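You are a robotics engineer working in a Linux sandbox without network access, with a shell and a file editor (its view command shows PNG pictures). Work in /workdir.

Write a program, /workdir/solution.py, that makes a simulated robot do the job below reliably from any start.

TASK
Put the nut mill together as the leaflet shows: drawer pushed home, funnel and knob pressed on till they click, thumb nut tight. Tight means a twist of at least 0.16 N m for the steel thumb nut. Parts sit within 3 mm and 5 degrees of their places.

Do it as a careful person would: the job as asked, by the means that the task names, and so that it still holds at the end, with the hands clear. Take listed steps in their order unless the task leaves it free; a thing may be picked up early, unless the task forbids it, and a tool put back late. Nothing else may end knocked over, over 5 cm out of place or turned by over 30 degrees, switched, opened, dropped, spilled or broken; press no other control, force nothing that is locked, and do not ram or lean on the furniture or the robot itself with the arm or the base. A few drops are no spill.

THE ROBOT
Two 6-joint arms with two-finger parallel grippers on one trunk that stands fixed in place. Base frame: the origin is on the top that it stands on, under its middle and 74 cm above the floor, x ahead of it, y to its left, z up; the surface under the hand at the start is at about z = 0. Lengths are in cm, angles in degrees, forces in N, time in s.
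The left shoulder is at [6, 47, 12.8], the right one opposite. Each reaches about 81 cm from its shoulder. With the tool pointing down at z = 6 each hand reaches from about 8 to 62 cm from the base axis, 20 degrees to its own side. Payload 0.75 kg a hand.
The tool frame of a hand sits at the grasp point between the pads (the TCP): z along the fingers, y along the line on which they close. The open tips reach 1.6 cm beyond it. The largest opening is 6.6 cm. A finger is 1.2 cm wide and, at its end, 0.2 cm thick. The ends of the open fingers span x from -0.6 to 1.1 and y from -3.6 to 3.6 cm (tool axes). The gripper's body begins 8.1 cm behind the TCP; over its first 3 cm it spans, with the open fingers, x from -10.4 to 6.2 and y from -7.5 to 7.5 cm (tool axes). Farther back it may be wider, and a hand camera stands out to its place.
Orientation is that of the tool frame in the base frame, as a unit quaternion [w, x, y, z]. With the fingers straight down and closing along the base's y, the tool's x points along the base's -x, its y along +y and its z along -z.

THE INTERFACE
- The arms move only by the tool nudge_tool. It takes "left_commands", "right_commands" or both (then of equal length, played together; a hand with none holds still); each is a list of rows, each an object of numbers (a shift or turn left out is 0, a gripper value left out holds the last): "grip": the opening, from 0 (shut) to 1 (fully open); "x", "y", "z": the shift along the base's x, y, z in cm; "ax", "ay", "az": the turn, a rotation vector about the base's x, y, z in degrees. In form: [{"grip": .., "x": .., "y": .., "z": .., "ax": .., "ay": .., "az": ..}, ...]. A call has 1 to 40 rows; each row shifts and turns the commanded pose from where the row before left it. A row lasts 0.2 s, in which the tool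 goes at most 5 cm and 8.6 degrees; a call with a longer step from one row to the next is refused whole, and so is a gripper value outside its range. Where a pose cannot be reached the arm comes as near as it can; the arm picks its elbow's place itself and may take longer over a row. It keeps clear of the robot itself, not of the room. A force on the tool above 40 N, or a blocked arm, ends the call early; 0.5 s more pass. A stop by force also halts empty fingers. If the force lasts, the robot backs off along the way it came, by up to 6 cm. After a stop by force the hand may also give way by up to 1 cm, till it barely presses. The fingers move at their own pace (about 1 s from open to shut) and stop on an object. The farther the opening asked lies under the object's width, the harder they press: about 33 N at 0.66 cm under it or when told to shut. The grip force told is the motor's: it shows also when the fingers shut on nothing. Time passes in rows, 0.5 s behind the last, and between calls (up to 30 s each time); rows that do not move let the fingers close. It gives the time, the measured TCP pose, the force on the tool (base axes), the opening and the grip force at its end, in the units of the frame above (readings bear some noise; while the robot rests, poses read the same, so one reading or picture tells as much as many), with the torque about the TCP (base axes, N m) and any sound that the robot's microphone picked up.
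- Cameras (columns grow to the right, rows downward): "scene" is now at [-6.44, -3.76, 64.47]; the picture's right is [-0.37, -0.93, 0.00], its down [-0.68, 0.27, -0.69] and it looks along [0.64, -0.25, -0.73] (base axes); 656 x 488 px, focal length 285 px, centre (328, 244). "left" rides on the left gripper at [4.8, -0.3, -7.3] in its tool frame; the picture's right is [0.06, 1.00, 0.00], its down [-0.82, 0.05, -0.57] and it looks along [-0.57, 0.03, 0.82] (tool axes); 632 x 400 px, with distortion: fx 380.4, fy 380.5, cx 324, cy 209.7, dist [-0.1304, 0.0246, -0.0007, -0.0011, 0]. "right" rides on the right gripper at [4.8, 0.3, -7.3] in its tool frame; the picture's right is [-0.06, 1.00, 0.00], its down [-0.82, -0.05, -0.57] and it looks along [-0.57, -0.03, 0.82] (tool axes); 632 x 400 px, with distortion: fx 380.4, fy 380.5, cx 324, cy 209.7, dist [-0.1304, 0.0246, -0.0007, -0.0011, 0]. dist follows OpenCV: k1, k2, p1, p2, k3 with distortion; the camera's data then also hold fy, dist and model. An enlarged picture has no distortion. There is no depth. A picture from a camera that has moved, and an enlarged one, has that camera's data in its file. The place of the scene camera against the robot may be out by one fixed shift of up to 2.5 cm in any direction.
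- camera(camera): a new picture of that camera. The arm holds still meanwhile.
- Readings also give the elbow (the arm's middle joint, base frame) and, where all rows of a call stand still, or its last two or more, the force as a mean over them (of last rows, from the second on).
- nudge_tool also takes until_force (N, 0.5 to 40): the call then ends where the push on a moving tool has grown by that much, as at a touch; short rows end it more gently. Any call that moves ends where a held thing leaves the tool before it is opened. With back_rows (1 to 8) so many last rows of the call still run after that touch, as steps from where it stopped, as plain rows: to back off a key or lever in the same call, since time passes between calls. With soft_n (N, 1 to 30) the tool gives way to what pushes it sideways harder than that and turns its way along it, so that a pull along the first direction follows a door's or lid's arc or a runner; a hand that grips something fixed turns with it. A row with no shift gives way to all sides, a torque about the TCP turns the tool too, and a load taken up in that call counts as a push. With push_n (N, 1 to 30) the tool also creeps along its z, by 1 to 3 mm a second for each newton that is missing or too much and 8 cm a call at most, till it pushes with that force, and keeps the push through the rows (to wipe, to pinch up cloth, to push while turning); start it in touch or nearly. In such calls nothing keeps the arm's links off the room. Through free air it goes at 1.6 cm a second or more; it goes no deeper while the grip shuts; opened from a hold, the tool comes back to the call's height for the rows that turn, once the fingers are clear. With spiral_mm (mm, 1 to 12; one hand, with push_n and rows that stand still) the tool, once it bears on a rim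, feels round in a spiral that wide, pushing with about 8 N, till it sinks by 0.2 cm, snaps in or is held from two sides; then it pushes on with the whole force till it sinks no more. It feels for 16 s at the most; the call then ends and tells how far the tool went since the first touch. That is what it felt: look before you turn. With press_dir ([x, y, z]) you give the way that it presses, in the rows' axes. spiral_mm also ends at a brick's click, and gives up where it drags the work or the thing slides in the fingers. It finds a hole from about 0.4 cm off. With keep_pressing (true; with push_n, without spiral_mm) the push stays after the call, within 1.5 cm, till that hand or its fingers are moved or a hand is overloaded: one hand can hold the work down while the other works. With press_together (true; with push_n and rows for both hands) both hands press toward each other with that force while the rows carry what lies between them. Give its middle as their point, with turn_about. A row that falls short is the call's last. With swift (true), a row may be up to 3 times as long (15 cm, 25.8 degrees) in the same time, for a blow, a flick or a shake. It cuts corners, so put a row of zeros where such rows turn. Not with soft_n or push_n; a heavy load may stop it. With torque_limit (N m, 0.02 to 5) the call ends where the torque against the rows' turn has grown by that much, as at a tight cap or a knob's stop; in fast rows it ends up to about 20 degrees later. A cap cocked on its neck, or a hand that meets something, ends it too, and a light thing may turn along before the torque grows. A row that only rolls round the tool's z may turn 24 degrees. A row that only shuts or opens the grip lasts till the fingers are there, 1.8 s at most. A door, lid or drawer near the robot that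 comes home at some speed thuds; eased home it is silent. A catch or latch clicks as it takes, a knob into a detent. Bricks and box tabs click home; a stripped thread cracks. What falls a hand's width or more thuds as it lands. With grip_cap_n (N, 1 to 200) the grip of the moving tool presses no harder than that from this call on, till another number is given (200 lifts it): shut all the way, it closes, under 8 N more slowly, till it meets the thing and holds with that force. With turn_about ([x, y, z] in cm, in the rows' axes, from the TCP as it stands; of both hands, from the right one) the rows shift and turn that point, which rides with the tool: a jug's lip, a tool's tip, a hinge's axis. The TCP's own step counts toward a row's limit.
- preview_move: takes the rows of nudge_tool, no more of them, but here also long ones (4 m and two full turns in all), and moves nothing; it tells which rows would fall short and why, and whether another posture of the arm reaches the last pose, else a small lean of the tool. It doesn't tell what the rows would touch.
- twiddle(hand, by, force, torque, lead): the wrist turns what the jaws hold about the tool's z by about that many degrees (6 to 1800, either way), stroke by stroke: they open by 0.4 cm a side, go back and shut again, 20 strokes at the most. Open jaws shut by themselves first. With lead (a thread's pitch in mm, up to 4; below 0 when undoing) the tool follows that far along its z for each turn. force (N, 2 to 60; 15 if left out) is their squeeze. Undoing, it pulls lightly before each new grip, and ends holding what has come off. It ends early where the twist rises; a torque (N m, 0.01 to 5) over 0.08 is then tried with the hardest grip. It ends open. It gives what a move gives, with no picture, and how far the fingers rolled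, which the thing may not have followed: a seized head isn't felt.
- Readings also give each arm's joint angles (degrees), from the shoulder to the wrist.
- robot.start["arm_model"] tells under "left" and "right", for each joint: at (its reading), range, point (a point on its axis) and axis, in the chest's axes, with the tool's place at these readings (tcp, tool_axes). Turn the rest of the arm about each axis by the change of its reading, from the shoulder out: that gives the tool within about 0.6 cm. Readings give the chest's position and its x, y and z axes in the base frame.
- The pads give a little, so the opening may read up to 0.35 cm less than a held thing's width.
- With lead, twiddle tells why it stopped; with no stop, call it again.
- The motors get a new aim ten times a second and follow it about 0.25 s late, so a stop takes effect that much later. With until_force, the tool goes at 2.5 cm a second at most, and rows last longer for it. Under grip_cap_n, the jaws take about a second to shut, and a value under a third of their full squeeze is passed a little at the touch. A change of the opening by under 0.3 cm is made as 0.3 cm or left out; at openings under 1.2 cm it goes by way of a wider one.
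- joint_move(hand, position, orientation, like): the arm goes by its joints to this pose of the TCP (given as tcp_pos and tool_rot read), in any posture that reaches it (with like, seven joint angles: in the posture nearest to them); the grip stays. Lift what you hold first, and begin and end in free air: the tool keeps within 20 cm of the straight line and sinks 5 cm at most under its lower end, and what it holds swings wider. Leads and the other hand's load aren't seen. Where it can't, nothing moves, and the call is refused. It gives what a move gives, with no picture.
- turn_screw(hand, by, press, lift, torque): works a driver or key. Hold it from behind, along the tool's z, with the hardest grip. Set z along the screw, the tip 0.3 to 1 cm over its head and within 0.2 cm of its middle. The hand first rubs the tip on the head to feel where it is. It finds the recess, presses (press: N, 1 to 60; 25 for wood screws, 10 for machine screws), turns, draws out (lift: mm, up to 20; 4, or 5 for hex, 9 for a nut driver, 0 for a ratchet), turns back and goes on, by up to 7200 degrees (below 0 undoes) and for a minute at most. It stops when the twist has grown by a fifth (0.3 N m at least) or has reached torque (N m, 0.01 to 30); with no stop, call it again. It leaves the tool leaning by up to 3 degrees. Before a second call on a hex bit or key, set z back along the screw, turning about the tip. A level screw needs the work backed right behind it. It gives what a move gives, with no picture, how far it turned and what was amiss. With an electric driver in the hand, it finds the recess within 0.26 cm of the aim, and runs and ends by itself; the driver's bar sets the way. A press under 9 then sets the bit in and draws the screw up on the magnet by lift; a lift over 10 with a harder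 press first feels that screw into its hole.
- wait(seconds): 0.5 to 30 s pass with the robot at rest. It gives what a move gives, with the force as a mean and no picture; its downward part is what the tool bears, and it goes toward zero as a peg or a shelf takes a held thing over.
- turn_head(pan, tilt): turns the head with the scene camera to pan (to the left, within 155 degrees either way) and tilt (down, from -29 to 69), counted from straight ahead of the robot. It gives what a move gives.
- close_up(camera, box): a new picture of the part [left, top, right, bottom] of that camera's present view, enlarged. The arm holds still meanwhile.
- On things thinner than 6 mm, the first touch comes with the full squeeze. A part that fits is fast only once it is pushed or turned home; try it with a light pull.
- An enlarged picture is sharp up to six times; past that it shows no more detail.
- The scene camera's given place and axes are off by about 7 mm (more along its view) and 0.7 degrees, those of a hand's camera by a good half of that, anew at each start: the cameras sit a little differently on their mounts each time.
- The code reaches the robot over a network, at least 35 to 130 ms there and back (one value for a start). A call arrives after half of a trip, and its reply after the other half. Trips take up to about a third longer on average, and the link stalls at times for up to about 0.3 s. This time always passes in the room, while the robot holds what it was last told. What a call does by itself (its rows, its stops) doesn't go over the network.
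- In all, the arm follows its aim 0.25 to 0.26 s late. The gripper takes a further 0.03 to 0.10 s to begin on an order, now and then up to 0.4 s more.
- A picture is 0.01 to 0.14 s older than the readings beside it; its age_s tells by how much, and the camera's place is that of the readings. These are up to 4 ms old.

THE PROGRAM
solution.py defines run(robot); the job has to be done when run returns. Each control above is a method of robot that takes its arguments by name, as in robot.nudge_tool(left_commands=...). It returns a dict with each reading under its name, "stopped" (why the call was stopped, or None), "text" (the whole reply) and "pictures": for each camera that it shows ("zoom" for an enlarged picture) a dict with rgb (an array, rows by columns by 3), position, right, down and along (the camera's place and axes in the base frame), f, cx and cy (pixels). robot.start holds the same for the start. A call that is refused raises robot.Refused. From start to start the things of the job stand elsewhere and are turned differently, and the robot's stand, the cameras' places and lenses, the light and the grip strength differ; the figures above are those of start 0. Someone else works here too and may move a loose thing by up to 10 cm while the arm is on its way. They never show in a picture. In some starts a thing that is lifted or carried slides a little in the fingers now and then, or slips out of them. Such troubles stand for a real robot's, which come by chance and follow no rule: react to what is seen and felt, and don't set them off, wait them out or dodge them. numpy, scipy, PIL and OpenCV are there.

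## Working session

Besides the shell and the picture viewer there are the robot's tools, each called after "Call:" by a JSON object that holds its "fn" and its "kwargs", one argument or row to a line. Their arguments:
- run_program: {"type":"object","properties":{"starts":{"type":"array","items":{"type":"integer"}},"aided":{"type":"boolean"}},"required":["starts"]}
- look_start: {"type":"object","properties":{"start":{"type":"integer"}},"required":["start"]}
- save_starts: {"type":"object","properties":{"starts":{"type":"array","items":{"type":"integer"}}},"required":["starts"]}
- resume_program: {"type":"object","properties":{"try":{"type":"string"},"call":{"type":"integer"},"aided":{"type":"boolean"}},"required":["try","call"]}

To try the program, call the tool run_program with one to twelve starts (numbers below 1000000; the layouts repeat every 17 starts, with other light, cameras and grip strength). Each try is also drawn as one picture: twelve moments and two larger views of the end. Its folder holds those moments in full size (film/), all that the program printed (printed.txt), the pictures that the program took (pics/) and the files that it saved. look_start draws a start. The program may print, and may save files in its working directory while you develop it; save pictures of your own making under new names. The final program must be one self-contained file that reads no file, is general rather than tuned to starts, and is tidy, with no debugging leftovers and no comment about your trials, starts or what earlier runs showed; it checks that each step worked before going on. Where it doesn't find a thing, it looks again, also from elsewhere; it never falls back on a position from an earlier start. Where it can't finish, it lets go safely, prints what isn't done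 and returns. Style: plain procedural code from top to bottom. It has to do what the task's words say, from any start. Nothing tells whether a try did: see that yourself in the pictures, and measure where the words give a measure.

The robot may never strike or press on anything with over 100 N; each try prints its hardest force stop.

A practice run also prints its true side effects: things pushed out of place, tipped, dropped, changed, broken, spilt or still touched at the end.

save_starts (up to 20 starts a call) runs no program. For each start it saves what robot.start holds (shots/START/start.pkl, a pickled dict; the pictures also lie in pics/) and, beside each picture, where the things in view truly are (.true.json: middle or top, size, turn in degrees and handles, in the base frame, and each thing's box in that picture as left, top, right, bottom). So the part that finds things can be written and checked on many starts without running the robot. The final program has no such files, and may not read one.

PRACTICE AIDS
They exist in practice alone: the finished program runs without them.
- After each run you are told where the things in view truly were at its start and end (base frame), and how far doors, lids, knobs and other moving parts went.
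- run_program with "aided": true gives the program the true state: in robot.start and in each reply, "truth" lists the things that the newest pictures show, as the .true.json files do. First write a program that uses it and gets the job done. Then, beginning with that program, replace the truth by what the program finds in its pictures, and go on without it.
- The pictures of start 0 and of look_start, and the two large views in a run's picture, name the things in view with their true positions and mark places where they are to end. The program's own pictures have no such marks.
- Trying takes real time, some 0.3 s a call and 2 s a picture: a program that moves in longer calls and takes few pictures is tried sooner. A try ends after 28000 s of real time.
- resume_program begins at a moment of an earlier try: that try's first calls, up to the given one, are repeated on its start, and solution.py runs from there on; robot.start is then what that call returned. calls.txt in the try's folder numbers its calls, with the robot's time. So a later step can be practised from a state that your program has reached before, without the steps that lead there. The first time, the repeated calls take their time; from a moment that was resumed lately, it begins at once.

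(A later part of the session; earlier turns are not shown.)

```bash
cd /workdir; cat src/f_look.py src/g_find.py
```

```text
# ---------------------------------------------------------------- looking

def box_around(view, points, most):
    """The part of a camera's view that shows these points, enlarged `most` times at most."""
    spots = pixels(view, points)
    low, high = np.clip([spots.min(0), spots.max(0)], 0, view.size)
    half = view.size / 2 / np.clip(np.min(view.size / (high - low + 1)), 1, most)
    middle = np.clip((low + high) / 2, half, view.size - half)
    return [int(value) for value in np.r_[middle - half, middle + half]]


def photograph(job, camera, box=None):
    if box is None:
        return make_view(call(job, 'camera', camera=camera)['pictures'][camera])
    return make_view(call(job, 'close_up', camera=camera, box=box)['pictures']['zoom'])


def padded(points, margin):
    return np.vstack([points + margin * way for way in np.r_[np.eye(3), -np.eye(3)]])


def things_in_sight(job, without=None):
    return [(MILL, job.mill)] + [(SHAPES[name], pose) for name, pose in job.place.items() if name != without]


def arm_blockers(arm):
    """Boxes round an arm and what it holds, for telling what they hide from the scene camera."""
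    angles = angles_now(arm) + arm.offsets
    forearm, pose = (arm.base @ each for each in links(arm, angles))
    upper = arm.base @ shift(*arm.shoulder) @ turn(z=angles[0]) @ turn(y=angles[1])
    hand = [block(*((hull[:, i].min(), hull[:, i + 1].max()) for i in (0, 2)), hull[:, 4], step=1.0)
            for hull in loaded_hulls(arm)]
    return [(hand, pose), ([block((-4, 4), (-5, 5), (-4, FOREARM + 3), step=2.0)], forearm),
            ([block((-4, 9), (-5.5, 5.5), (-4, UPPER_ARM + 3), step=2.0)], upper)]


def scene_view(job, points=None, most=5.5):
    """A picture from the scene camera, enlarged on the points if there are any."""
    view = photograph(job, 'scene', None if points is None else box_around(job.overview, points, most))
    view.pose = job.scene_fix @ view.pose
    view.blockers = [(ROBOT, np.eye(4))] + arm_blockers(job.left) + arm_blockers(job.right)
    return view


def lens_at(arm, pose):
    """The hand camera's view, without a picture, for this pose of the tool."""
    lens = arm.lens
    return SimpleNamespace(pose=pose @ arm.mount, size=lens.size, focal=lens.focal, centre=lens.centre, dist=lens.dist)


def hand_view(arm, points=None, most=3.0):
    """A picture from a hand's camera, enlarged on the points if there are any."""
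    view = photograph(arm.job, arm.hand, None if points is None else box_around(lens_at(arm, tool(arm)), points, most))
    view.angles, view.tool = angles_now(arm), tool(arm)
    view.pose = view.tool @ arm.mount
    fingers = finger_screens(opening(arm))
    view.blockers = [(fingers, view.tool)]
    for piece in fingers:
        rim = np.vstack([np.linspace(a, b, 12) for a, b in zip(piece.corners, np.roll(piece.corners, 1, 0))])
        cv2.fillPoly(view.free, [pixels(view, moved(view.tool, rim)).astype(np.int32)], 0.0)
    view.free = cv2.erode(view.free, np.ones((9, 9)))
    return view


def ground_spot(view, spots, height):
    """Where the sight lines through these pixels meet a level plane."""
    flat = (np.asarray(spots, float).reshape(-1, 2) - view.centre) / view.focal
    if view.dist is not None:
        flat = cv2.undistortPoints(flat[:, None], np.eye(3), np.asarray(view.dist, float))[:, 0]
    rays = np.c_[flat, np.ones(len(flat))] @ view.pose[:3, :3].T
    return view.pose[:3, 3] + rays * (height - view.pose[2, 3]) / np.minimum(rays[:, 2:], -0.05)


def viewpoints(arm, target, distances, tilts, leans, margin):
    """The clear joint angles from which the hand's camera looks at a point, leaning away from the shoulder."""
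    hulls, points, found = loaded_hulls(arm), obstacles(arm.job), []
    across = unit(np.cross(target - arm.shoulder, (0, 0, 1)))
    for distance, tilt, outward, yaw in itertools.product(distances, tilts, leans, range(0, 360, 20)):
        spot = moved(arm.mount, distance * unit(np.array([0, -0.15, 1])))
        pose = shift(*target) @ turn(*outward * across) @ turn(z=yaw) @ turn(y=180 + tilt) @ shift(*-spot)
        if clearance(arm, angles_for(arm, pose), hulls, points) >= margin:
            found.append(angles_for(arm, pose))
    return found


# ---------------------------------------------------------------- the mill, and calibration on it

def upright(pose, z=0.0):
    return standing(*pose[:2, 3], heading(pose), z)


def mill_view(job):
    return scene_view(job, padded(moved(job.mill, MILL_POINTS), 0.5))


def mill_shape(job):
    return MILL + placed(SHAPES['funnel'], SEATS['funnel']) * ('funnel' in job.fitted)


def sight_mill(view, shape, guess, yaws, radius):
    """The best fit of the mill to a view whose direction may be out by `radius` pixels."""
    fits = []
    for _, pose, (right, down) in slide_search(view, shape, [guess @ turn(z=yaw) for yaw in yaws], radius, 3, keep=5):
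        swing = view.pose @ turn(*np.degrees([-down / view.focal[1], right / view.focal[0], 0])) @ inverse(view.pose)
        fits.append(fit_shape([view], shape, swing @ pose, [2, 2, 2, 5, 5, 5], reaches=(12, 12, 8, 5, 3, 3)))
        if fits[-1].support > 0.85:
            break
    return best_fit(fits)


def spot_mill(job):
    """The red mill's pose as the scene camera sees it, or None."""
    job.overview = view = scene_view(job)
    red, green, blue = np.moveaxis(view.soft, 2, 0)
    mask = (red > 1.9 * green + 4) & (green < 1.4 * blue + 6)
    _, _, stats, middles = cv2.connectedComponentsWithStats(mask.astype(np.uint8))
    for blob in 1 + np.argsort(-stats[1:, cv2.CC_STAT_AREA])[:3]:
        guess = standing(*ground_spot(view, middles[blob], 7.0)[0, :2])
        close = scene_view(job, padded(moved(guess, MILL_POINTS), 5))
        fit = sight_mill(close, mill_shape(job), guess, range(-180, 180, 6), 70)
        if fit.support > 0.6:
            return fit.pose
    return None


def find_mill(job):
    """Turn the head till it sees the mill, and take the mill to stand level on the table."""
    job.scene_fix = np.eye(4)
    for pan, tilt in ((-12, 60), (-35, 55), (15, 55)):
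        call(job, 'turn_head', pan=pan, tilt=tilt)
        seen = spot_mill(job)
        if seen is not None:
            job.mill = upright(seen)
            return align_scene_camera(job)
    raise Trouble('the mill is not to be seen')


def refind_mill(job):
    """Make sure of the mill's pose, which may have been moved."""
    if not follow_mill(job, mill_view(job), 7.0):
        seen = spot_mill(job)
        if seen is None:
            raise Trouble('the mill is not to be seen')
        move_mill(job, upright(seen))


def follow_mill(job, view, height):
    """Measure the mill anew, as seen at this height of its shaft; False if it is not where it was."""
    blockers = view.blockers
    view.blockers = blockers + things_in_sight(job)[1:]
    fit = best_fit(fit_shape([view], mill_shape(job), job.mill, [0.5, 0.5, 0.05, 0.1, 0.1, 1.5], reaches,
                             about=job.mill @ shift(z=height)) for reaches in ((5, 3, 3), (20, 12, 8, 5, 3, 3)))
    view.blockers = blockers
    if fit.support > 0.55 and fit.count > 200:
        move_mill(job, upright(fit.pose @ shift(z=height)))
    return fit.support > 0.45 or fit.count < 100


def move_mill(job, pose):
    for name in job.fitted:
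        job.place[name] = pose @ inverse(job.mill) @ job.place[name]
    job.mill = pose


def align_scene_camera(job):
    """Correct the scene camera's pose so that it sees the mill where the hand does."""
    view = scene_view(job, padded(moved(job.mill, MILL_POINTS), 4))
    first = sight_mill(view, MILL, job.mill, (-3, 0, 3), 90).pose
    fit = fit_shape([view], MILL, job.mill, [2, 2, 2, 0.7, 0.7, 0.7], (5, 3, 3), about=view.pose, first=first)
    if fit.support < 0.6:
        raise Trouble('the scene camera does not show the mill where the hand sees it')
    job.scene_fix = job.mill @ inverse(fit.pose) @ job.scene_fix
    job.overview = scene_view(job)


def whitener(fit, shift_floor, turn_floor):
    """The matrix that scales a pose error by how well the fit knows each of its directions."""
    spread = np.linalg.inv(fit.know) + np.diag(np.repeat([shift_floor, turn_floor], 3) ** 2)
    return np.linalg.cholesky(np.linalg.inv(spread)).T


def sight_fingers(arm):
    """Measure where the camera sits on the hand by the outline of the fingers."""
    set_opening(arm, 4.6)
    view = photograph(arm.job, arm.hand)
    view.pose, shape = arm.given_mount, finger_edges(opening(arm))
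    set_opening(arm, FULL_OPENING)
    fits = [fit_shape([view], shape, np.eye(4), [0.5] * 3 + [0.6] * 3, (20, 14, 8, 5, 3, 3), about=view.pose,
                      first=shift(x, y)) for x in (-0.4, 0, 0.4) for y in (-0.4, 0, 0.4)]
    fit = best_fit(fits)
    if fit.support > 0.7:
        arm.finger_fit = inverse(fit.pose) @ view.pose, whitener(fit, 0.02, 0.1)


def calibrate(arm):
    """Solve for the joints' offsets and the camera's mount that explain all sightings of the mill."""
    job = arm.job
    base_doubt, mill_doubt = ([0.3, 0.3, 0.3], [3.0] * 3) if arm is job.right else ([2.0, 0.3, 0.3], [1e-3] * 3)
    doubt = np.r_[base_doubt, np.repeat([0.15, 0.5, 0.5, 1.0, 2.5], 3), mill_doubt]

    def residuals(x):
        base, mount, mill = motion(x[:6]), arm.given_mount @ motion(x[6:12]), arm.first_mill @ standing(*x[18:])
        errors = [weight @ numbers(inverse(base @ links(arm, angles + x[12:18])[1] @ mount @ seen) @ mill)
                  for angles, seen, weight in arm.sightings]
        if arm.finger_fit is not None:
            errors.append(arm.finger_fit[1] @ numbers(inverse(mount) @ arm.finger_fit[0]))
        return np.concatenate(errors + [x / doubt])

    arm.unknowns = x = least_squares(residuals, arm.unknowns, loss='soft_l1', f_scale=2, x_scale=doubt, max_nfev=15).x
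    arm.base, arm.mount, arm.offsets = motion(x[:6]), arm.given_mount @ motion(x[6:12]), x[12:18]
    job.mill = arm.first_mill @ standing(*x[18:])


def calibrate_arm(arm, count):
    """Look at the mill from several well spread postures, and calibrate the arm on that."""
    job = arm.job
    arm.first_mill, arm.unknowns, arm.sightings = job.mill, np.zeros(21), []
    leans = (0,) if arm is job.right else (0, 15, 30)
    choices = [angles for angles in viewpoints(arm, moved(job.mill, (-2, 0, 8)), (22, 29, 36), (-25, 0, 25), leans, 3.9)
               if pose_at(arm, angles)[2, 3] > 23]
    visited = [angles_now(arm)]
    for _ in range(2 * count):
        if len(arm.sightings) >= count or not choices:
            break
        apart = [min(np.linalg.norm((angles - old) * [2, 2, 2, 2, 2, 1]) for old in visited) for angles in choices]
        visited.append(choices.pop(int(np.argmax(apart) if arm.sightings else np.argmin(apart))))
        play_rows(arm, plan_path(arm, visited[-1]))
        if arm.finger_fit is None:
            sight_fingers(arm)
        view = hand_view(arm)
        fit = sight_mill(view, MILL, job.mill, (-6, -3, 0, 3, 6), 90 if len(arm.sightings) < 2 else 40)
        if fit.support > 0.7:
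            arm.sightings.append((view.angles, inverse(view.pose) @ fit.pose, whitener(fit, 0.03, 0.1)))
            calibrate(arm)
    if len(arm.sightings) < count - 2:
        raise Trouble(f'the {arm.hand} hand could not make out the mill')


# ---------------------------------------------------------------- finding the parts

WORK_AREA = np.array([[-3.0, -58.0], [58.0, 30.0]])


def in_work_area(points):
    return np.all((WORK_AREA[0] < points[..., :2]) & (points[..., :2] < WORK_AREA[1]), axis=-1)


def table_grid(low, high, step):
    x, y = np.meshgrid(np.arange(low[0], high[0], step), np.arange(low[1], high[1], step), indexing='ij')
    return np.dstack([x, y, 0 * x])


def silhouette(view, things, grow=0.0):
    """The pixels that these things cover, each of their solids taken `grow` larger."""
    mask = np.zeros(view.rgb.shape[:2], np.uint8)
    for shape, pose in things:
        for solid in shape:
            if solid.kind in ('block', 'lathe'):
                spots = pixels(view, padded(moved(pose @ solid.place, solid.rows[:, :3]), grow))
                cv2.fillConvexPoly(mask, cv2.convexHull(np.round(spots).astype(np.int32)), 1)
    return mask > 0


def unlike_table(view, known):
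    """The pixels whose colour is not that of the table, in light or in shade."""
    spots = pixels(view, table_grid(*WORK_AREA, 1.0).reshape(-1, 3))
    spots = spots[in_picture(view, spots)]
    spots = spots[colours((~known).astype(np.float32), spots) > 0.9]
    logs = np.log(view.soft + 6)
    table = colours(logs, spots)
    for _ in range(3):
        tint = np.abs((table - np.median(table, 0)) @ [1, 0, -1])
        table = table[tint <= np.quantile(tint, 0.75)]
    red, green, blue = np.moveaxis(logs - np.median(table, 0), 2, 0)
    return np.hypot((red - green) / 0.1, (blue - green) / 0.15) + np.maximum(-green - 0.6, green - 0.3).clip(0) * 3 > 1


def tidied(mask, gap):
    """A mask without its specks and with its narrow gaps closed."""
    solid = ndimage.binary_opening(mask, np.ones((2, 2)))
    return cv2.morphologyEx(solid.astype(np.uint8), cv2.MORPH_CLOSE, np.ones((gap, gap)))


def fit_near(view, name, pose, radius, yaws):
    """The best fit of a part that rests as in this pose, turned by one of the yaws and within a radius of it."""
    shape, middle = SHAPES[name], moved(pose, POINTS[name].mean(0))
    scale = view.focal[0] / np.linalg.norm(middle - view.pose[:3, 3])
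    shrink, fits = max(1, round(scale / (14 if np.ptp(POINTS[name]) < 6 else 8))), []
    turned = [shift(*middle) @ turn(z=yaw) @ shift(*-middle) @ pose for yaw in yaws]
    for _, guess, slide in slide_search(view, shape, turned, radius * scale, shrink):
        spot = ground_spot(view, pixels(view, middle) + slide, middle[2])[0]
        fits.append(fit_shape([view], shape, shift(*spot - middle) @ guess, [1, 1, 0.05, 0, 0, 10 * (len(yaws) > 1)],
                              (3 * shrink + 3, 2 * shrink + 2, 4, 3), about=shift(*spot)))
    return best_fit(fits)


def missing_parts(job):
    return [name for name in SEATS if name not in (*job.place, job.left.held, job.right.held)]


def spot_part(job, view, name, patch):
    """The best fit of a part to a patch of the table; its support counts for less where little of it shows."""
    centre = POINTS[name].mean(0)
    eye = view.pose[:3, 3]
    spot = patch.mean(0) + (eye - patch.mean(0)) * centre[2] / eye[2]
    radius = np.linalg.norm(patch - patch.mean(0), axis=1).max() + 1.0 + centre[2]
    fit = fit_near(view, name, shift(*spot - centre), radius, range(0, PERIOD[name] or 1, 10))
    if fit.pose is not None:
        whole = len(visible_edges(SimpleNamespace(**{**vars(view), 'blockers': []}), SHAPES[name], fit.pose).point)
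        fit.support *= min(1.0, 0.5 + fit.count / (whole + 1)) * in_work_area(fit.pose[:3, 3])
    return fit


def spot_parts(job, view, look):
    """Look closely, by `look`, at each patch in the view that is not table, for the parts that are missing."""
    known = silhouette(view, view.blockers + things_in_sight(job), 0.35) | (view.free < 1)
    spots = np.argwhere(unlike_table(view, known) & ~known)[:, ::-1]
    spots = spots[in_work_area(ground_spot(view, spots, 0.0))]
    mask = np.zeros(known.shape, bool)
    mask[spots[:, 1], spots[:, 0]] = True
    count, labels = cv2.connectedComponents(tidied(mask, 5))
    patches = []
    for label in range(1, count):
        spots = np.argwhere(labels == label)[:, ::-1]
        patch = ground_spot(view, spots, 0.0)
        area = len(patch) * (np.linalg.norm(patch.mean(0) - view.pose[:3, 3]) / view.focal[0]) ** 2
        if area > 0.4:
            patches.append((area, spots, patch))
    for area, spots, patch in sorted(patches, key=lambda each: -each[0])[:24]:
        close = None
        while True:
            patch = patch[~hidden(things_in_sight(job), patch, view.pose[:3, 3])]
            left = area * len(patch) / len(spots)
            names = [name for name in missing_parts(job) if left > 0.015 * np.ptp(POINTS[name]) ** 2]
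            if not names:
                break
            close = close or look(padded(patch, 2.5))
            sight = SimpleNamespace(**{**vars(close), 'blockers': close.blockers + things_in_sight(job),
                                       'free': close.free * ~silhouette(close, things_in_sight(job), 0.1)})
            fits = {name: spot_part(job, sight, name, patch) for name in names}
            name = max(fits, key=lambda each: fits[each].support)
            if fits[name].support < 0.62:
                break
            job.place[name] = fits[name].pose


def map_clutter(job):
    """Take what else stands on the table for heaps that rise from their near edges, and keep their points."""
    view, step = job.overview, 1.5
    low, eye = np.array([-4.0, -56.0]), view.pose[:3, 3]
    ground = table_grid(low, (108, 66), step)
    spots = pixels(view, ground)
    known = silhouette(view, view.blockers + things_in_sight(job), 0.6)
    strange, covered = (colours(mask.astype(np.float32), spots) > 0.5 for mask in (unlike_table(view, known), known))
    heaps = tidied(strange & ~covered & in_picture(view, spots), 3)
    _, labels, stats, _ = cv2.connectedComponentsWithStats(heaps)
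    areas = stats[labels, cv2.CC_STAT_AREA] * heaps * step ** 2
    large = areas > 300
    for _ in range(20):
        large |= covered & (cv2.dilate(large.astype(np.uint8), np.ones((1, 3))) > 0)
    heaps = large | (areas > 15)
    points = ground[heaps]
    inward, depth, inside = unit((eye - points) * [1, 1, 0]), np.full(len(points), step), np.ones(len(points), bool)
    for distance in np.arange(step, 45, step):
        cells = np.round(((points + distance * inward)[:, :2] - low) / step).astype(int)
        inside &= heaps[tuple(np.clip(cells, 0, np.array(heaps.shape) - 1).T)]
        depth += step * inside
    points = points + (eye - points) * 0.6 * depth[:, None] / eye[2]
    points = points[points[:, 0] < 72]
    job.clutter = np.vstack([points[np.unique(np.round(points / 1.5), axis=0, return_index=True)[1]], ROBOT_POINTS])


def survey(job, parts=True):
    """With both hands out of the way, find anew the loose parts and the clutter that the scene camera sees."""
    stand_back(job.right)
    stand_back(job.left)
    job.overview = scene_view(job)
    if parts:
        for name, pose in list(job.place.items()):
            others = job.overview.blockers + things_in_sight(job, without=name)
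            covered = hidden(others, moved(pose, POINTS[name]), job.overview.pose[:3, 3]).mean()
            if covered < 0.3 and name not in job.fitted and short_of_seat(job, name) is None:
                del job.place[name]
        spot_parts(job, scene_view(job, table_grid(*WORK_AREA, 4.0).reshape(-1, 3)), lambda points: scene_view(job, points))
    map_clutter(job)


def cells_in_sight(job, arm, angles, cells):
    lens = lens_at(arm, pose_at(arm, angles))
    spots = pixels(lens, cells)
    seen = in_picture(lens, spots, 25) & (spots[:, 1] < lens.centre[1])
    seen &= np.linalg.norm(cells - lens.pose[:3, 3], axis=1) < 45
    seen[seen] = ~hidden(things_in_sight(job), cells[seen], lens.pose[:3, 3])
    return seen


def search(job, names):
    """Look for these parts with the hands' cameras, first where the scene camera cannot see."""
    cells = table_grid(*WORK_AREA, 1.5).reshape(-1, 3) + (0, 0, 0.3)
    taken = hidden(things_in_sight(job) + [(ROBOT, np.eye(4))], cells, (30, -15, 1e4))
    cells = cells[~taken & (KDTree(job.clutter[:, :2]).query(cells[:, :2])[0] > 1.5)]
    doubt = np.where(hidden(things_in_sight(job), cells, job.overview.pose[:3, 3]), 1.0, 0.05)
    neighbours = KDTree(cells).query_ball_point(cells, 6)
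    for _ in range(14):
        if all(name in job.place for name in names):
            return survey(job, parts=False)
        middle = np.argmax([doubt[near].sum() for near in neighbours])
        options = [(doubt[cells_in_sight(job, arm, angles, cells)].sum() / (1 + (arm is job.left)), arm, angles)
                   for arm in (job.right, job.left) if arm.sightings and arm.held is None
                   for angles in viewpoints(arm, cells[middle], (24, 32), (-30, -15, 0, 15), (0, 20), 2.5)
                   if pose_at(arm, angles)[2, 3] > 14]
        doubt[neighbours[middle]] *= 0.5
        if options:
            _, arm, angles = max(options, key=lambda option: option[0])
            stand_back(other_arm(arm))
            play_rows(arm, plan_path(arm, angles))
            set_opening(arm, FULL_OPENING)
            spot_parts(job, hand_view(arm), lambda points: hand_view(arm, points, most=2.0))
            doubt[cells_in_sight(job, arm, angles, cells)] *= 0.02
    if not all(name in job.place for name in names):
        raise Trouble('the ' + ' and '.join(name for name in names if name not in job.place) + ' cannot be found')
```

```bash
cd /workdir; cat src/h_hold.py src/i_fit.py
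```

```text
# ---------------------------------------------------------------- choosing a hold

HOVER = 6.0
DOWN = np.array([0, 0, -1.0])


def turned_seats(job, name):
    """The poses in which a part is in its place."""
    seat = job.mill @ SEATS[name]
    if name == 'crank' and 'cone' in job.fitted:
        seat = seat @ turn(z=wrap(heading(job.place['cone']) - heading(seat), 90))
    if name == 'knob' and 'crank' in job.fitted:
        seat = job.place['crank'] @ PIN
    return [seat @ turn(z=yaw) for yaw in range(0, 360, PERIOD[name] or 20)]


def nearest_seat(job, name, pose):
    return min(turned_seats(job, name), key=lambda seat: abs(wrap(heading(seat) - heading(pose))))


def short_of_seat(job, name, pose=None):
    """How far out along its way in a part sits on the mill; None if it is elsewhere."""
    pose = job.place[name] if pose is None else pose
    x, y, z = moved(inverse(turned_seats(job, name)[0]), pose[:3, 3])
    if name == 'drawer':
        return -x if -10 < x < 1 and np.hypot(y, z) < 0.8 else None
    return z if np.hypot(x, y) < 0.7 and -1 < z < ENTRY[name] + 0.1 else None


def way_in(name, seat):
    """The poses through which a part is led, from above to where it is let go."""
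    if name == 'drawer':
        return [seat @ shift(-13, 0, 3), seat @ shift(-11.6, 0, 0.1), seat @ shift(-5.5, 0, 0.1)]
    heights = ENTRY[name] + (3.5 if name == 'knob' else 2.0), ENTRY[name], 2.7 if name == 'bush' else 0.0
    return [seat @ shift(z=height) for height in heights]


def strain(arm, poses, width, points, least):
    """How awkward these poses of the tool are; infinite if one is barred."""
    hulls, worst = hand_hulls(width), 0.0
    for pose in poses:
        angles = angles_for(arm, pose)
        room = clearance(arm, angles, hulls, points, low=True)
        if room < least:
            return np.inf
        spare = np.minimum(angles - JOINT_LOW, JOINT_HIGH - angles)
        worst = max(worst, 2 * np.exp(-spare / 8).sum() + abs(angles[5]) / 150 + 3 * max(0.0, 1 - room))
    return worst


def pick_strain(arm, pose, grasp, points, least=0.3):
    """How awkward it is to take a part so, counting against it holds like those that have failed."""
    at = pose @ grasp.pose
    cost = strain(arm, [at, at @ shift(z=-2.5), shift(z=4) @ at], grasp.opening, points, least)
    if np.isinf(cost):
        return cost
    cost += 2 * sum(pose_gap(at, failed) < 3.5 for failed in arm.failed)
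    return cost + strain(arm, [at @ shift(z=-HOVER)], FULL_OPENING, points, 2.5 * least) / 2


def best_seat(arm, name, grip, width):
    """The least strain of fitting a part that sits so in the hand, and the seat for that."""
    points = obstacles(arm.job, without=name)
    return min(((strain(arm, [pose @ inverse(grip) for pose in way_in(name, seat)], width, points, 0.0), seat)
                for seat in turned_seats(arm.job, name)), key=lambda item: item[0])


def fitting_grasp(job, name, pose):
    """The best hold in which the right hand can take a part from this pose and fit it, or None."""
    arm, best, least = job.right, None, np.inf
    points = np.vstack([obstacles(job, without=name), moved(pose, POINTS[name])])
    options = [(grasp.cost + pick_strain(arm, pose, grasp, points), grasp) for grasp in grasps(name, True)]
    for cost, grasp in sorted(options, key=lambda item: item[0]):
        if cost >= least or (best is not None and not PERIOD[name] and name != 'funnel'):
            break
        cost += best_seat(arm, name, inverse(grasp.pose), grasp.width)[0]
        if cost < least:
            best, least = grasp, cost
    return best


def free_spots(job, name):
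    """Standing poses on bare table in front of the mill, the roomiest first."""
    others = obstacles(job, without=name)[:, :2]
    middle = (POINTS[name].min(0) + POINTS[name].max(0)) * [0.5, 0.5, 0]
    radius = np.linalg.norm((POINTS[name] - middle)[:, :2], axis=1).max()
    spots = []
    for x, y in itertools.product(range(6, 40, 3), range(-42, 9, 3)):
        room = np.linalg.norm(others - (x, y), axis=1).min() - radius
        front = 15 if 'drawer' in job.fitted else 28
        along, across, _ = moved(inverse(job.mill), (x, y, 0))
        if room > 2.0 and not (-front - radius < along < 7 + radius and abs(across) < 9 + radius):
            spots.append((np.hypot(x - 15, y + 8) / 12 - min(room, 5), x, y))
    yaws = range(0, PERIOD[name] or 360, 30)
    return [[standing(x, y, yaw) @ shift(*-middle) for yaw in yaws] for _, x, y in sorted(spots)]


def plan_relay(job, name):
    """An arm, a hold and a free spot by which a part can be brought to where it can be fitted from."""
    pose, others = job.place[name], obstacles(job, without=name)
    points = np.vstack([others, moved(pose, POINTS[name])])
    options = [(grasp.cost + pick_strain(arm, pose, grasp, points) + (arm is job.left), arm, grasp)
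               for arm in (job.right, job.left) if arm.sightings for grasp in grasps(name, False)]
    options = sorted((option for option in options if np.isfinite(option[0])), key=lambda option: option[0])
    spots = free_spots(job, name)[:40]
    for _, arm, grasp in options[:12] + options[12::4]:
        for choices in spots:
            costs = [pick_strain(arm, spot, grasp, others) for spot in choices]
            for index in np.argsort(costs)[:3]:
                if costs[index] < 4 and fitting_grasp(job, name, choices[index]) is not None:
                    return arm, grasp, choices[index]
    raise Trouble(f'neither hand can get at the {name}')


# ---------------------------------------------------------------- taking and putting down

def look_closely(arm, name):
    """Refine a part's pose with the hand's camera."""
    job, pose = arm.job, arm.job.place[name]
    view = hand_view(arm, padded(moved(pose, POINTS[name]), 1.8))
    view.blockers += things_in_sight(job, without=name)
    fit = fit_near(view, name, pose, 1.5, (-8, -4, 0, 4, 8) if PERIOD[name] else (0,))
    if fit.support < 0.5:
        del job.place[name]
        raise Trouble(f'the {name} is not where it was')
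    job.place[name] = fit.pose


def measure_grip(arm):
    """Measure how the part sits between the fingers, in which it may have slid."""
    name, shape = arm.held, SHAPES[arm.held]
    view = hand_view(arm, padded(moved(tool(arm) @ arm.grip, POINTS[name]), 1.0))
    view.blockers += things_in_sight(arm.job)
    pads, expected = view.tool @ PADS, view.tool @ arm.grip
    spins = name in ('ring', 'cone')
    fit = best_fit(fit_shape([view], shape, expected, [0.3, 0.04, 0.15, 1.0, 3.0, 4.0 if spins else 0.5], reaches, pads)
                   for reaches in ((6, 4, 3), (12, 8, 5, 3), (24, 16, 10, 6, 4, 3)))
    if fit.support < 0.85:
        slides = [shift(z=-0.3), shift(z=0.4), shift(z=0.9), shift(0.4), shift(-0.4), turn(x=5), turn(x=-5),
                  *(turn(y=pitch) for pitch in (-18, -7, 7, 18))]
        slid = best_fit(fit_shape([view], shape, expected, [0.5, 0.1, 0.5, 4, 8, 6 if spins else 2],
                                  (20, 14, 10, 6, 4, 3), pads, pads @ slide @ inverse(pads) @ expected) for slide in slides)
        fit = slid if slid.support > fit.support + 0.05 else fit
    if opening(arm) < 0.5 * arm.grasp.width - 0.3 or (name == 'funnel' and fit.support < 0.4):
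        arm.held = None
        raise Trouble(f'the {name} is not in the hand')
    if fit.support > 0.45:
        arm.grip = inverse(view.tool) @ fit.pose
    return fit


def squared_up(grip, grasp, name):
    """A part's pose in the hand once the closing fingers have centred and aligned it."""
    planned = inverse(grasp.pose)
    x, _, z, _, pitch, spin = numbers(inverse(PADS) @ grip @ inverse(planned) @ PADS)
    return PADS @ motion([x, 0, z, 0, pitch, spin * (name in ('ring', 'cone'))]) @ inverse(PADS) @ planned


def close_on(arm, name, grasp):
    """Go to a part, look at it and close the fingers on it in this hold."""
    job = arm.job
    stand_back(other_arm(arm))
    arm.failed.append(job.place[name] @ grasp.pose)
    arm.fitting = False
    travel(arm, job.place[name] @ grasp.pose @ shift(z=-HOVER))
    if opening(arm) < FULL_OPENING - 0.3:
        set_opening(arm, FULL_OPENING)
    look_closely(arm, name)
    pose = job.place[name]
    if np.isinf(pick_strain(arm, pose, grasp, obstacles(job), least=0.05)):
        raise Trouble(f'there is no room for the hand at the {name}')
    goal = pose @ grasp.pose
    set_opening(arm, grasp.opening)
    glide(arm, goal @ shift(z=-grasp.approach))
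    settle(arm, goal @ shift(z=0.3 - grasp.approach), aside=0.15, height=0.3, tries=4)
    if not advance(arm, goal @ shift(z=-0.2), goal[:3, 2], 0.8):
        raise Trouble(f'the fingers met something on their way to the {name}')
    settle(arm, goal, aside=0.1, height=0.15)
    set_opening(arm, 0.0, grip_cap_n=200)
    arm.held, arm.grasp, arm.grip = name, grasp, squared_up(inverse(tool(arm)) @ job.place.pop(name), grasp, name)


def take(arm, name, grasp):
    """Take a part in this hold and lift it clear."""
    lift = 7.0 if short_of_seat(arm.job, name) is None else max(7.0, ENTRY[name] + 1.5)
    close_on(arm, name, grasp)
    glide(arm, shift(z=lift) @ tool(arm))
    measure_grip(arm)
    arm.failed.pop()


def carrying(arm, pose):
    """The tool's pose that has the held part at this pose."""
    return pose @ inverse(arm.grip)


def let_go(arm, distance):
    """Open the fingers and draw them off the part."""
    name, pose = arm.held, tool(arm) @ arm.grip
    arm.job.place[name], arm.held = pose, None
    set_opening(arm, min(opening(arm) + 1.2, FULL_OPENING))
    back_off(arm, distance)


def back_off(arm, distance):
    glide(arm, tool(arm) @ shift(z=-distance), step=1.0)


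def put_down(arm, spot):
    name = arm.held
    travel(arm, carrying(arm, shift(z=4) @ spot))
    measure_grip(arm)
    glide(arm, carrying(arm, shift(z=1.2) @ spot))
    advance(arm, carrying(arm, spot), DOWN, 0.3)
    let_go(arm, arm.grasp.approach + 2)
    arm.job.place[name] = upright(arm.job.place[name])


def put_aside(arm):
    """Put what the hand holds down on the nearest handy spot."""
    points = obstacles(arm.job)
    for choices in free_spots(arm.job, arm.held):
        spot = min(choices, key=lambda each: pick_strain(arm, each, arm.grasp, points))
        if pick_strain(arm, spot, arm.grasp, points) < 4:
            return put_down(arm, spot)
    raise Trouble(f'there is no free spot for the {arm.held}')


def relay(job, name):
    """Bring a part to a free spot within easy reach of the right hand."""
    arm, grasp, spot = plan_relay(job, name)
    take(arm, name, grasp)
    put_down(arm, spot)


# ---------------------------------------------------------------- fitting the parts

NUT_TWIST, NUT_TWIST_LEAST = 0.36, 0.27
THREAD_PITCH = 0.125
PECKS = [[(0, 0, 0), (0, 0, 0)]] + [[(*moved(turn(z=angle), (radius, 0, 0))[:2], yaw)
                                     for angle, yaw in zip(range(first, 360, 90), (twist, -twist) * 2)]
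                                    for radius, first, twist in ((0.09, 0, 1.5), (0.16, 45, 3), (0.24, 0, 0))]
SEAT_PLAY = {'drawer': [0.4, 0.15, 0.03, 0, 0, 1], 'ring': [0.08, 0.08, 0.3, 2, 2, 5],
             'cone': [0.05, 0.05, 0.3, 0.5, 0.5, 10], 'crank': [0.08, 0.08, 0.2, 1.5, 1.5, 10],
             'knob': [0.4, 0.4, 0.3, 2, 2, 0]}


def look_at_mill(job, name, least):
    """With the hands out of the way, see how far short of its place a part sits; None if it is not on the mill."""
    stand_back(job.right)
    stand_back(job.left)
    view = mill_view(job)
    if not follow_mill(job, view, 7.0):
        raise Trouble('the mill is not where it was')
    if name == 'knob':
        view.blockers = things_in_sight(job, without='crank')
        refit_crank(job, view, job.place['crank'], [0.05, 0.05, 0.03, 0.5, 0.7, 10])
    view.blockers = things_in_sight(job, without=name)
    seat = nearest_seat(job, name, job.place.get(name, job.mill))
    if name == 'drawer':
        guesses = [seat @ shift(-out) for out in np.arange(0, 9.5, 0.5)]
    else:
        yaws = {'ring': (0, -30, 30, 60, 90, 120), 'cone': (0, -20, 20, 45), 'crank': (0, -8, 8)}.get(name, (0,))
        guesses = [seat @ shift(z=height) @ turn(z=yaw) @ (DROOP if name == 'crank' else np.eye(4))
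                   for height in np.arange(0, ENTRY[name], 0.4) for yaw in yaws]
    play = SEAT_PLAY.get(name, [0.08, 0.08, 0.3, 2, 2, 0])
    fits = []
    for guess in guesses:
        fits.append(fit_shape([view], SHAPES[name], guess, play, (7, 4, 3)))
        if fits[-1].support > 0.85:
            break
    fit = best_fit(fits)
    if fit.support < least:
        return None
    job.place[name] = fit.pose
    return short_of_seat(job, name)


def refit_crank(job, view, about, slack):
    """Measure the crank anew, as it turns freely and hangs a little."""
    crank = job.place['crank']
    fit = best_fit(fit_shape([view], SHAPES['crank'], crank, slack, (12, 8, 5, 3), about, crank @ turn(z=yaw))
                   for yaw in np.array([0, -0.6, 0.6, -1.2, 1.2]) * slack[5])
    if fit.support > 0.5:
        job.place['crank'] = fit.pose
    return fit


def aim_at_seat(arm):
    """Bring the held part over its way in, look at both it and the mill, and choose the seat."""
    job, name = arm.job, arm.held
    cost, seat = best_seat(arm, name, arm.grip, opening(arm))
    if np.isinf(cost):
        put_aside(arm)
        raise Trouble(f'the {name} cannot be fitted as it sits in the hand')
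    travel(arm, carrying(arm, way_in(name, seat)[0]))
    measure_grip(arm)
    view = hand_view(arm)
    view.blockers.append((SHAPES[name], view.tool @ arm.grip))
    if name == 'knob':
        view.blockers += things_in_sight(job, without='crank')
        found = refit_crank(job, view, seat, [0.4, 0.4, 0.06, 0.5, 0.5, 3]).support > 0.5
    elif name == 'drawer':
        mill = job.mill
        found = follow_mill(job, mill_view(job), 3.0)
        move_mill(job, job.mill if pose_gap(mill, job.mill) > 0.15 else mill)
    else:
        found = follow_mill(job, view, seat[2, 3] + GATE[name])
    if not found:
        raise Trouble('the mill is not where it was')
    return nearest_seat(job, name, seat)


def height_over(arm, seat):
    return (inverse(seat) @ tool(arm) @ arm.grip)[2, 3]


def peck(arm, line):
    """Try to lead the held part into its fit along the axis of this pose."""
    name, way = arm.held, -line[:3, 2]
    gate = GATE[name]
    if not advance(arm, carrying(arm, line @ shift(z=gate + 0.35)), way, 0.25):
        return False
    settle(arm, carrying(arm, line @ shift(z=gate + 0.3)), arm.grip[:3, 3], aside=0.07)
    advance(arm, carrying(arm, line @ shift(z=gate - 0.55)), way, 0.2, loose=0.04)
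    if height_over(arm, line) > gate - 0.27:
        return False
    for yaw in (0, 3, -3, 6, -6) if name in ('ring', 'crank') else (0,):
        advance(arm, carrying(arm, way_in(name, line)[-1] @ turn(z=yaw)), way, 0.6 if gate > 1.5 else 0.25, loose=0.12,
                ease=0.0 if name == 'nut' else 0.6)
        if height_over(arm, line) < ENTERED[name]:
            return True
    return False


def lead_on(arm):
    """Lead the held part down over the shaft, collar or pin, feeling about where it meets a rim."""
    name = arm.held
    for pecks in PECKS:
        seat = aim_at_seat(arm)
        glide(arm, carrying(arm, seat @ shift(z=ENTRY[name] + 1.3)))
        advance(arm, carrying(arm, seat @ shift(z=GATE[name] + 1.2)), -seat[:3, 2], 1.0)
        for x, y, yaw in pecks:
            if peck(arm, seat @ standing(x, y, yaw * bool(PERIOD[name]))):
                return
            glide(arm, shift(z=max(0.8, GATE[name] + 0.8 - height_over(arm, seat))) @ tool(arm), 0.5)
        glide(arm, shift(z=ENTRY[name] + 2 - height_over(arm, seat)) @ tool(arm), 1.0)
    put_aside(arm)
    raise Trouble(f'the {name} does not go on')


def lead_drawer_in(arm):
    """Put the drawer's back end into the mill and slide it half way in."""
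    for asides in ((0, 0.15, -0.15), (0, 0.3, -0.3)):
        seat = aim_at_seat(arm)
        way, (_, level, inside) = seat[:3, 0], way_in('drawer', seat)
        glide(arm, carrying(arm, level @ shift(-0.6, 0, 0.3)))
        for aside in asides:
            settle(arm, carrying(arm, level @ shift(0.9, aside, 0)), moved(arm.grip, (10, 0, 1)), aside=0.07, height=0.15)
            if advance(arm, carrying(arm, level @ shift(2.6, aside, 0)), way, 0.4):
                advance(arm, carrying(arm, inside), way, 0.6, loose=0.05)
                return
            glide(arm, carrying(arm, level), step=0.4)
        glide(arm, carrying(arm, level @ shift(-1.4, 0, 2)))
    put_aside(arm)
    raise Trouble('the drawer does not go into the mill')


def put_on(arm):
    """Put the held part on the mill and take the hand off it."""
    job, name = arm.job, arm.held
    job.clicks = 0
    if name == 'drawer':
        lead_drawer_in(arm)
        return let_go(arm, 4.5)
    lead_on(arm)
    if name == 'nut':
        roll_wrist(arm, 150, 10, torque_limit=0.15)
    let_go(arm, max(4.0, SHAFT_TOP + 2 - moved(tool(arm), (0, 0, TIP))[2]))


def push_pose(job, point, direction, width, yaws, tilts):
    """The best pose of the right hand that has its fingertips at a point and leans toward a direction."""
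    arm, points = job.right, obstacles(job, without='drawer')
    poses = [shift(*point) @ turn(z=direction + yaw) @ turn(y=180 - tilt * np.cos(np.radians(yaw)))
             @ shift(-PAD_MIDDLE, 0, -TIP) for yaw in yaws for tilt in tilts]
    return min(poses, key=lambda pose: strain(arm, [pose @ shift(z=-1), pose @ shift(z=-HOVER)], width, points, -0.3))


def push_drawer(arm, out):
    """Ease the drawer home with the fingertips on either side of its knob."""
    job, seat = arm.job, arm.job.mill @ SEATS['drawer']
    way = seat[:3, 0]
    home = push_pose(job, moved(seat, (-1.3, 0, 2.2)), heading(seat), 4.8, (0, 180), (35,))
    travel(arm, shift(z=4) @ shift(*-(out + 1.5) * way) @ home)
    set_opening(arm, 4.8)
    glide(arm, shift(*-(out + 1.5) * way) @ home)
    settle(arm, shift(*-(out + 0.8) * way) @ home, aside=0.15)
    advance(arm, shift(*-0.8 * way) @ home, way, 0.6, loose=0.1)
    advance(arm, shift(*0.7 * way) @ home, way, 0.2, loose=0.35)
    job.place['drawer'] = seat
    glide(arm, shift(*-2.5 * way) @ tool(arm))
    back_off(arm, 5)


def press_on(arm, name, stride):
    """Press the funnel by its inner shoulder, or the knob by its top, harder by `stride` till it clicks."""
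    job = arm.job
    height, width, above = (3.35, 5.3, 11) if name == 'funnel' else (3.1, 0.6, 4)
    pose = push_pose(job, moved(turned_seats(job, name)[0], (0, 0, height)), 0, width, range(0, 360, 15), (0,))
    travel(arm, shift(z=above) @ pose)
    set_opening(arm, width)
    glide(arm, shift(z=2) @ pose)
    settle(arm, shift(z=1.4) @ pose, aside=0.1, height=0.2, tries=5)
    advance(arm, shift(z=-1) @ pose, DOWN, 0.3, loose=0.1, ease=0.0)
    for _ in range(int(4 / stride)):
        deeper = shift(z=tool(arm)[2, 3] - pose[2, 3] - stride) @ pose
        if job.clicks or not glide(arm, deeper, may_stop=True):
            break
    glide(arm, shift(z=above + 2) @ pose)


def roll_wrist(arm, angle, step, **options):
    """Turn only the last joint, to this angle; False if the twist rose on the way."""
    start = angles_now(arm)
    rolls = np.linspace(start[5], angle, 2 + int(abs(angle - start[5]) / step))[1:]
    return play_rows(arm, [np.r_[start[:5], roll] for roll in rolls], may_stop=True, **options)


def over_nut(arm, yaw, height):
    return standing(*arm.job.mill[:2, 3], yaw, height + 0.3 + TIP) @ turn(x=180)


def regrip_nut(arm, height, roll, squeeze):
    """Open, wind the wrist back and take the nut anew, with the tool's axis on the shaft."""
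    set_opening(arm, 4.0)
    roll_wrist(arm, roll, 22)
    settle(arm, over_nut(arm, heading(tool(arm)), height), aside=0.09, tries=6)
    set_opening(arm, 0.0, grip_cap_n=squeeze)
    if not 2.5 < opening(arm) < 3.3:
        raise Trouble('the nut is not between the fingers')


def twist_till_tight(arm):
    """Turn on in small steps; True once the twist has reached its mark, False if the nut just runs."""
    twist = most = 0.0
    for _ in range(20):
        roll_wrist(arm, angles_now(arm)[5] + 1.5, 2)
        last, twist = twist, arm.job.reply[arm.hand + '_moment'][2]
        most = max(most, min(last, twist))
        if most >= NUT_TWIST:
            break
    return most >= NUT_TWIST_LEAST


def tighten_nut(arm):
    """Run the nut down in long light strokes, then tighten it with the full grip."""
    job, lowest = arm.job, SEATS['nut'][2, 3]
    height = max(lowest, job.place['nut'][2, 3])
    yaw = min(range(0, 360, 20), key=lambda each: abs(angles_for(arm, over_nut(arm, each, height))[5] + 120))
    travel(arm, over_nut(arm, yaw, height + 4))
    set_opening(arm, FULL_OPENING)
    if not follow_mill(job, hand_view(arm), height):
        raise Trouble('the mill is not where it was')
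    advance(arm, over_nut(arm, yaw, height + 0.2), DOWN, 1.0)
    for _ in range(12):
        regrip_nut(arm, height, -150, 15)
        if height > lowest + 0.6:
            glide(arm, shift(z=-0.4) @ tool(arm))
        running = roll_wrist(arm, 150, 10, torque_limit=0.1)
        height = max(lowest, height - THREAD_PITCH * (angles_now(arm)[5] + 150) / 360)
        if not running:
            regrip_nut(arm, height, -30, 200)
            if twist_till_tight(arm):
                set_opening(arm, 4.2)
                return back_off(arm, 4)
    raise Trouble('the nut does not come tight')


def point_crank(job):
    """Turn the crank by its knob to point as the leaflet shows."""
    arm, knob = job.right, job.place['knob']
    miss = wrap(heading(job.mill @ SEATS['crank']) - heading(job.place['crank']))
    if abs(miss) > 2.0:
        points = obstacles(job)
        close_on(arm, 'knob', min(grasps('knob', True), key=lambda grasp: pick_strain(arm, knob, grasp, points)))
        start = tool(arm)
        for yaw in np.linspace(0, miss, 2 + int(abs(miss) / 6))[1:]:
            swing = job.mill @ turn(z=yaw) @ inverse(job.mill)
            glide(arm, swing @ start, step=0.4)
        settle(arm, swing @ start, aside=0.1, tries=5)
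        job.place['crank'] = swing @ job.place['crank']
        let_go(arm, 4.0)
```

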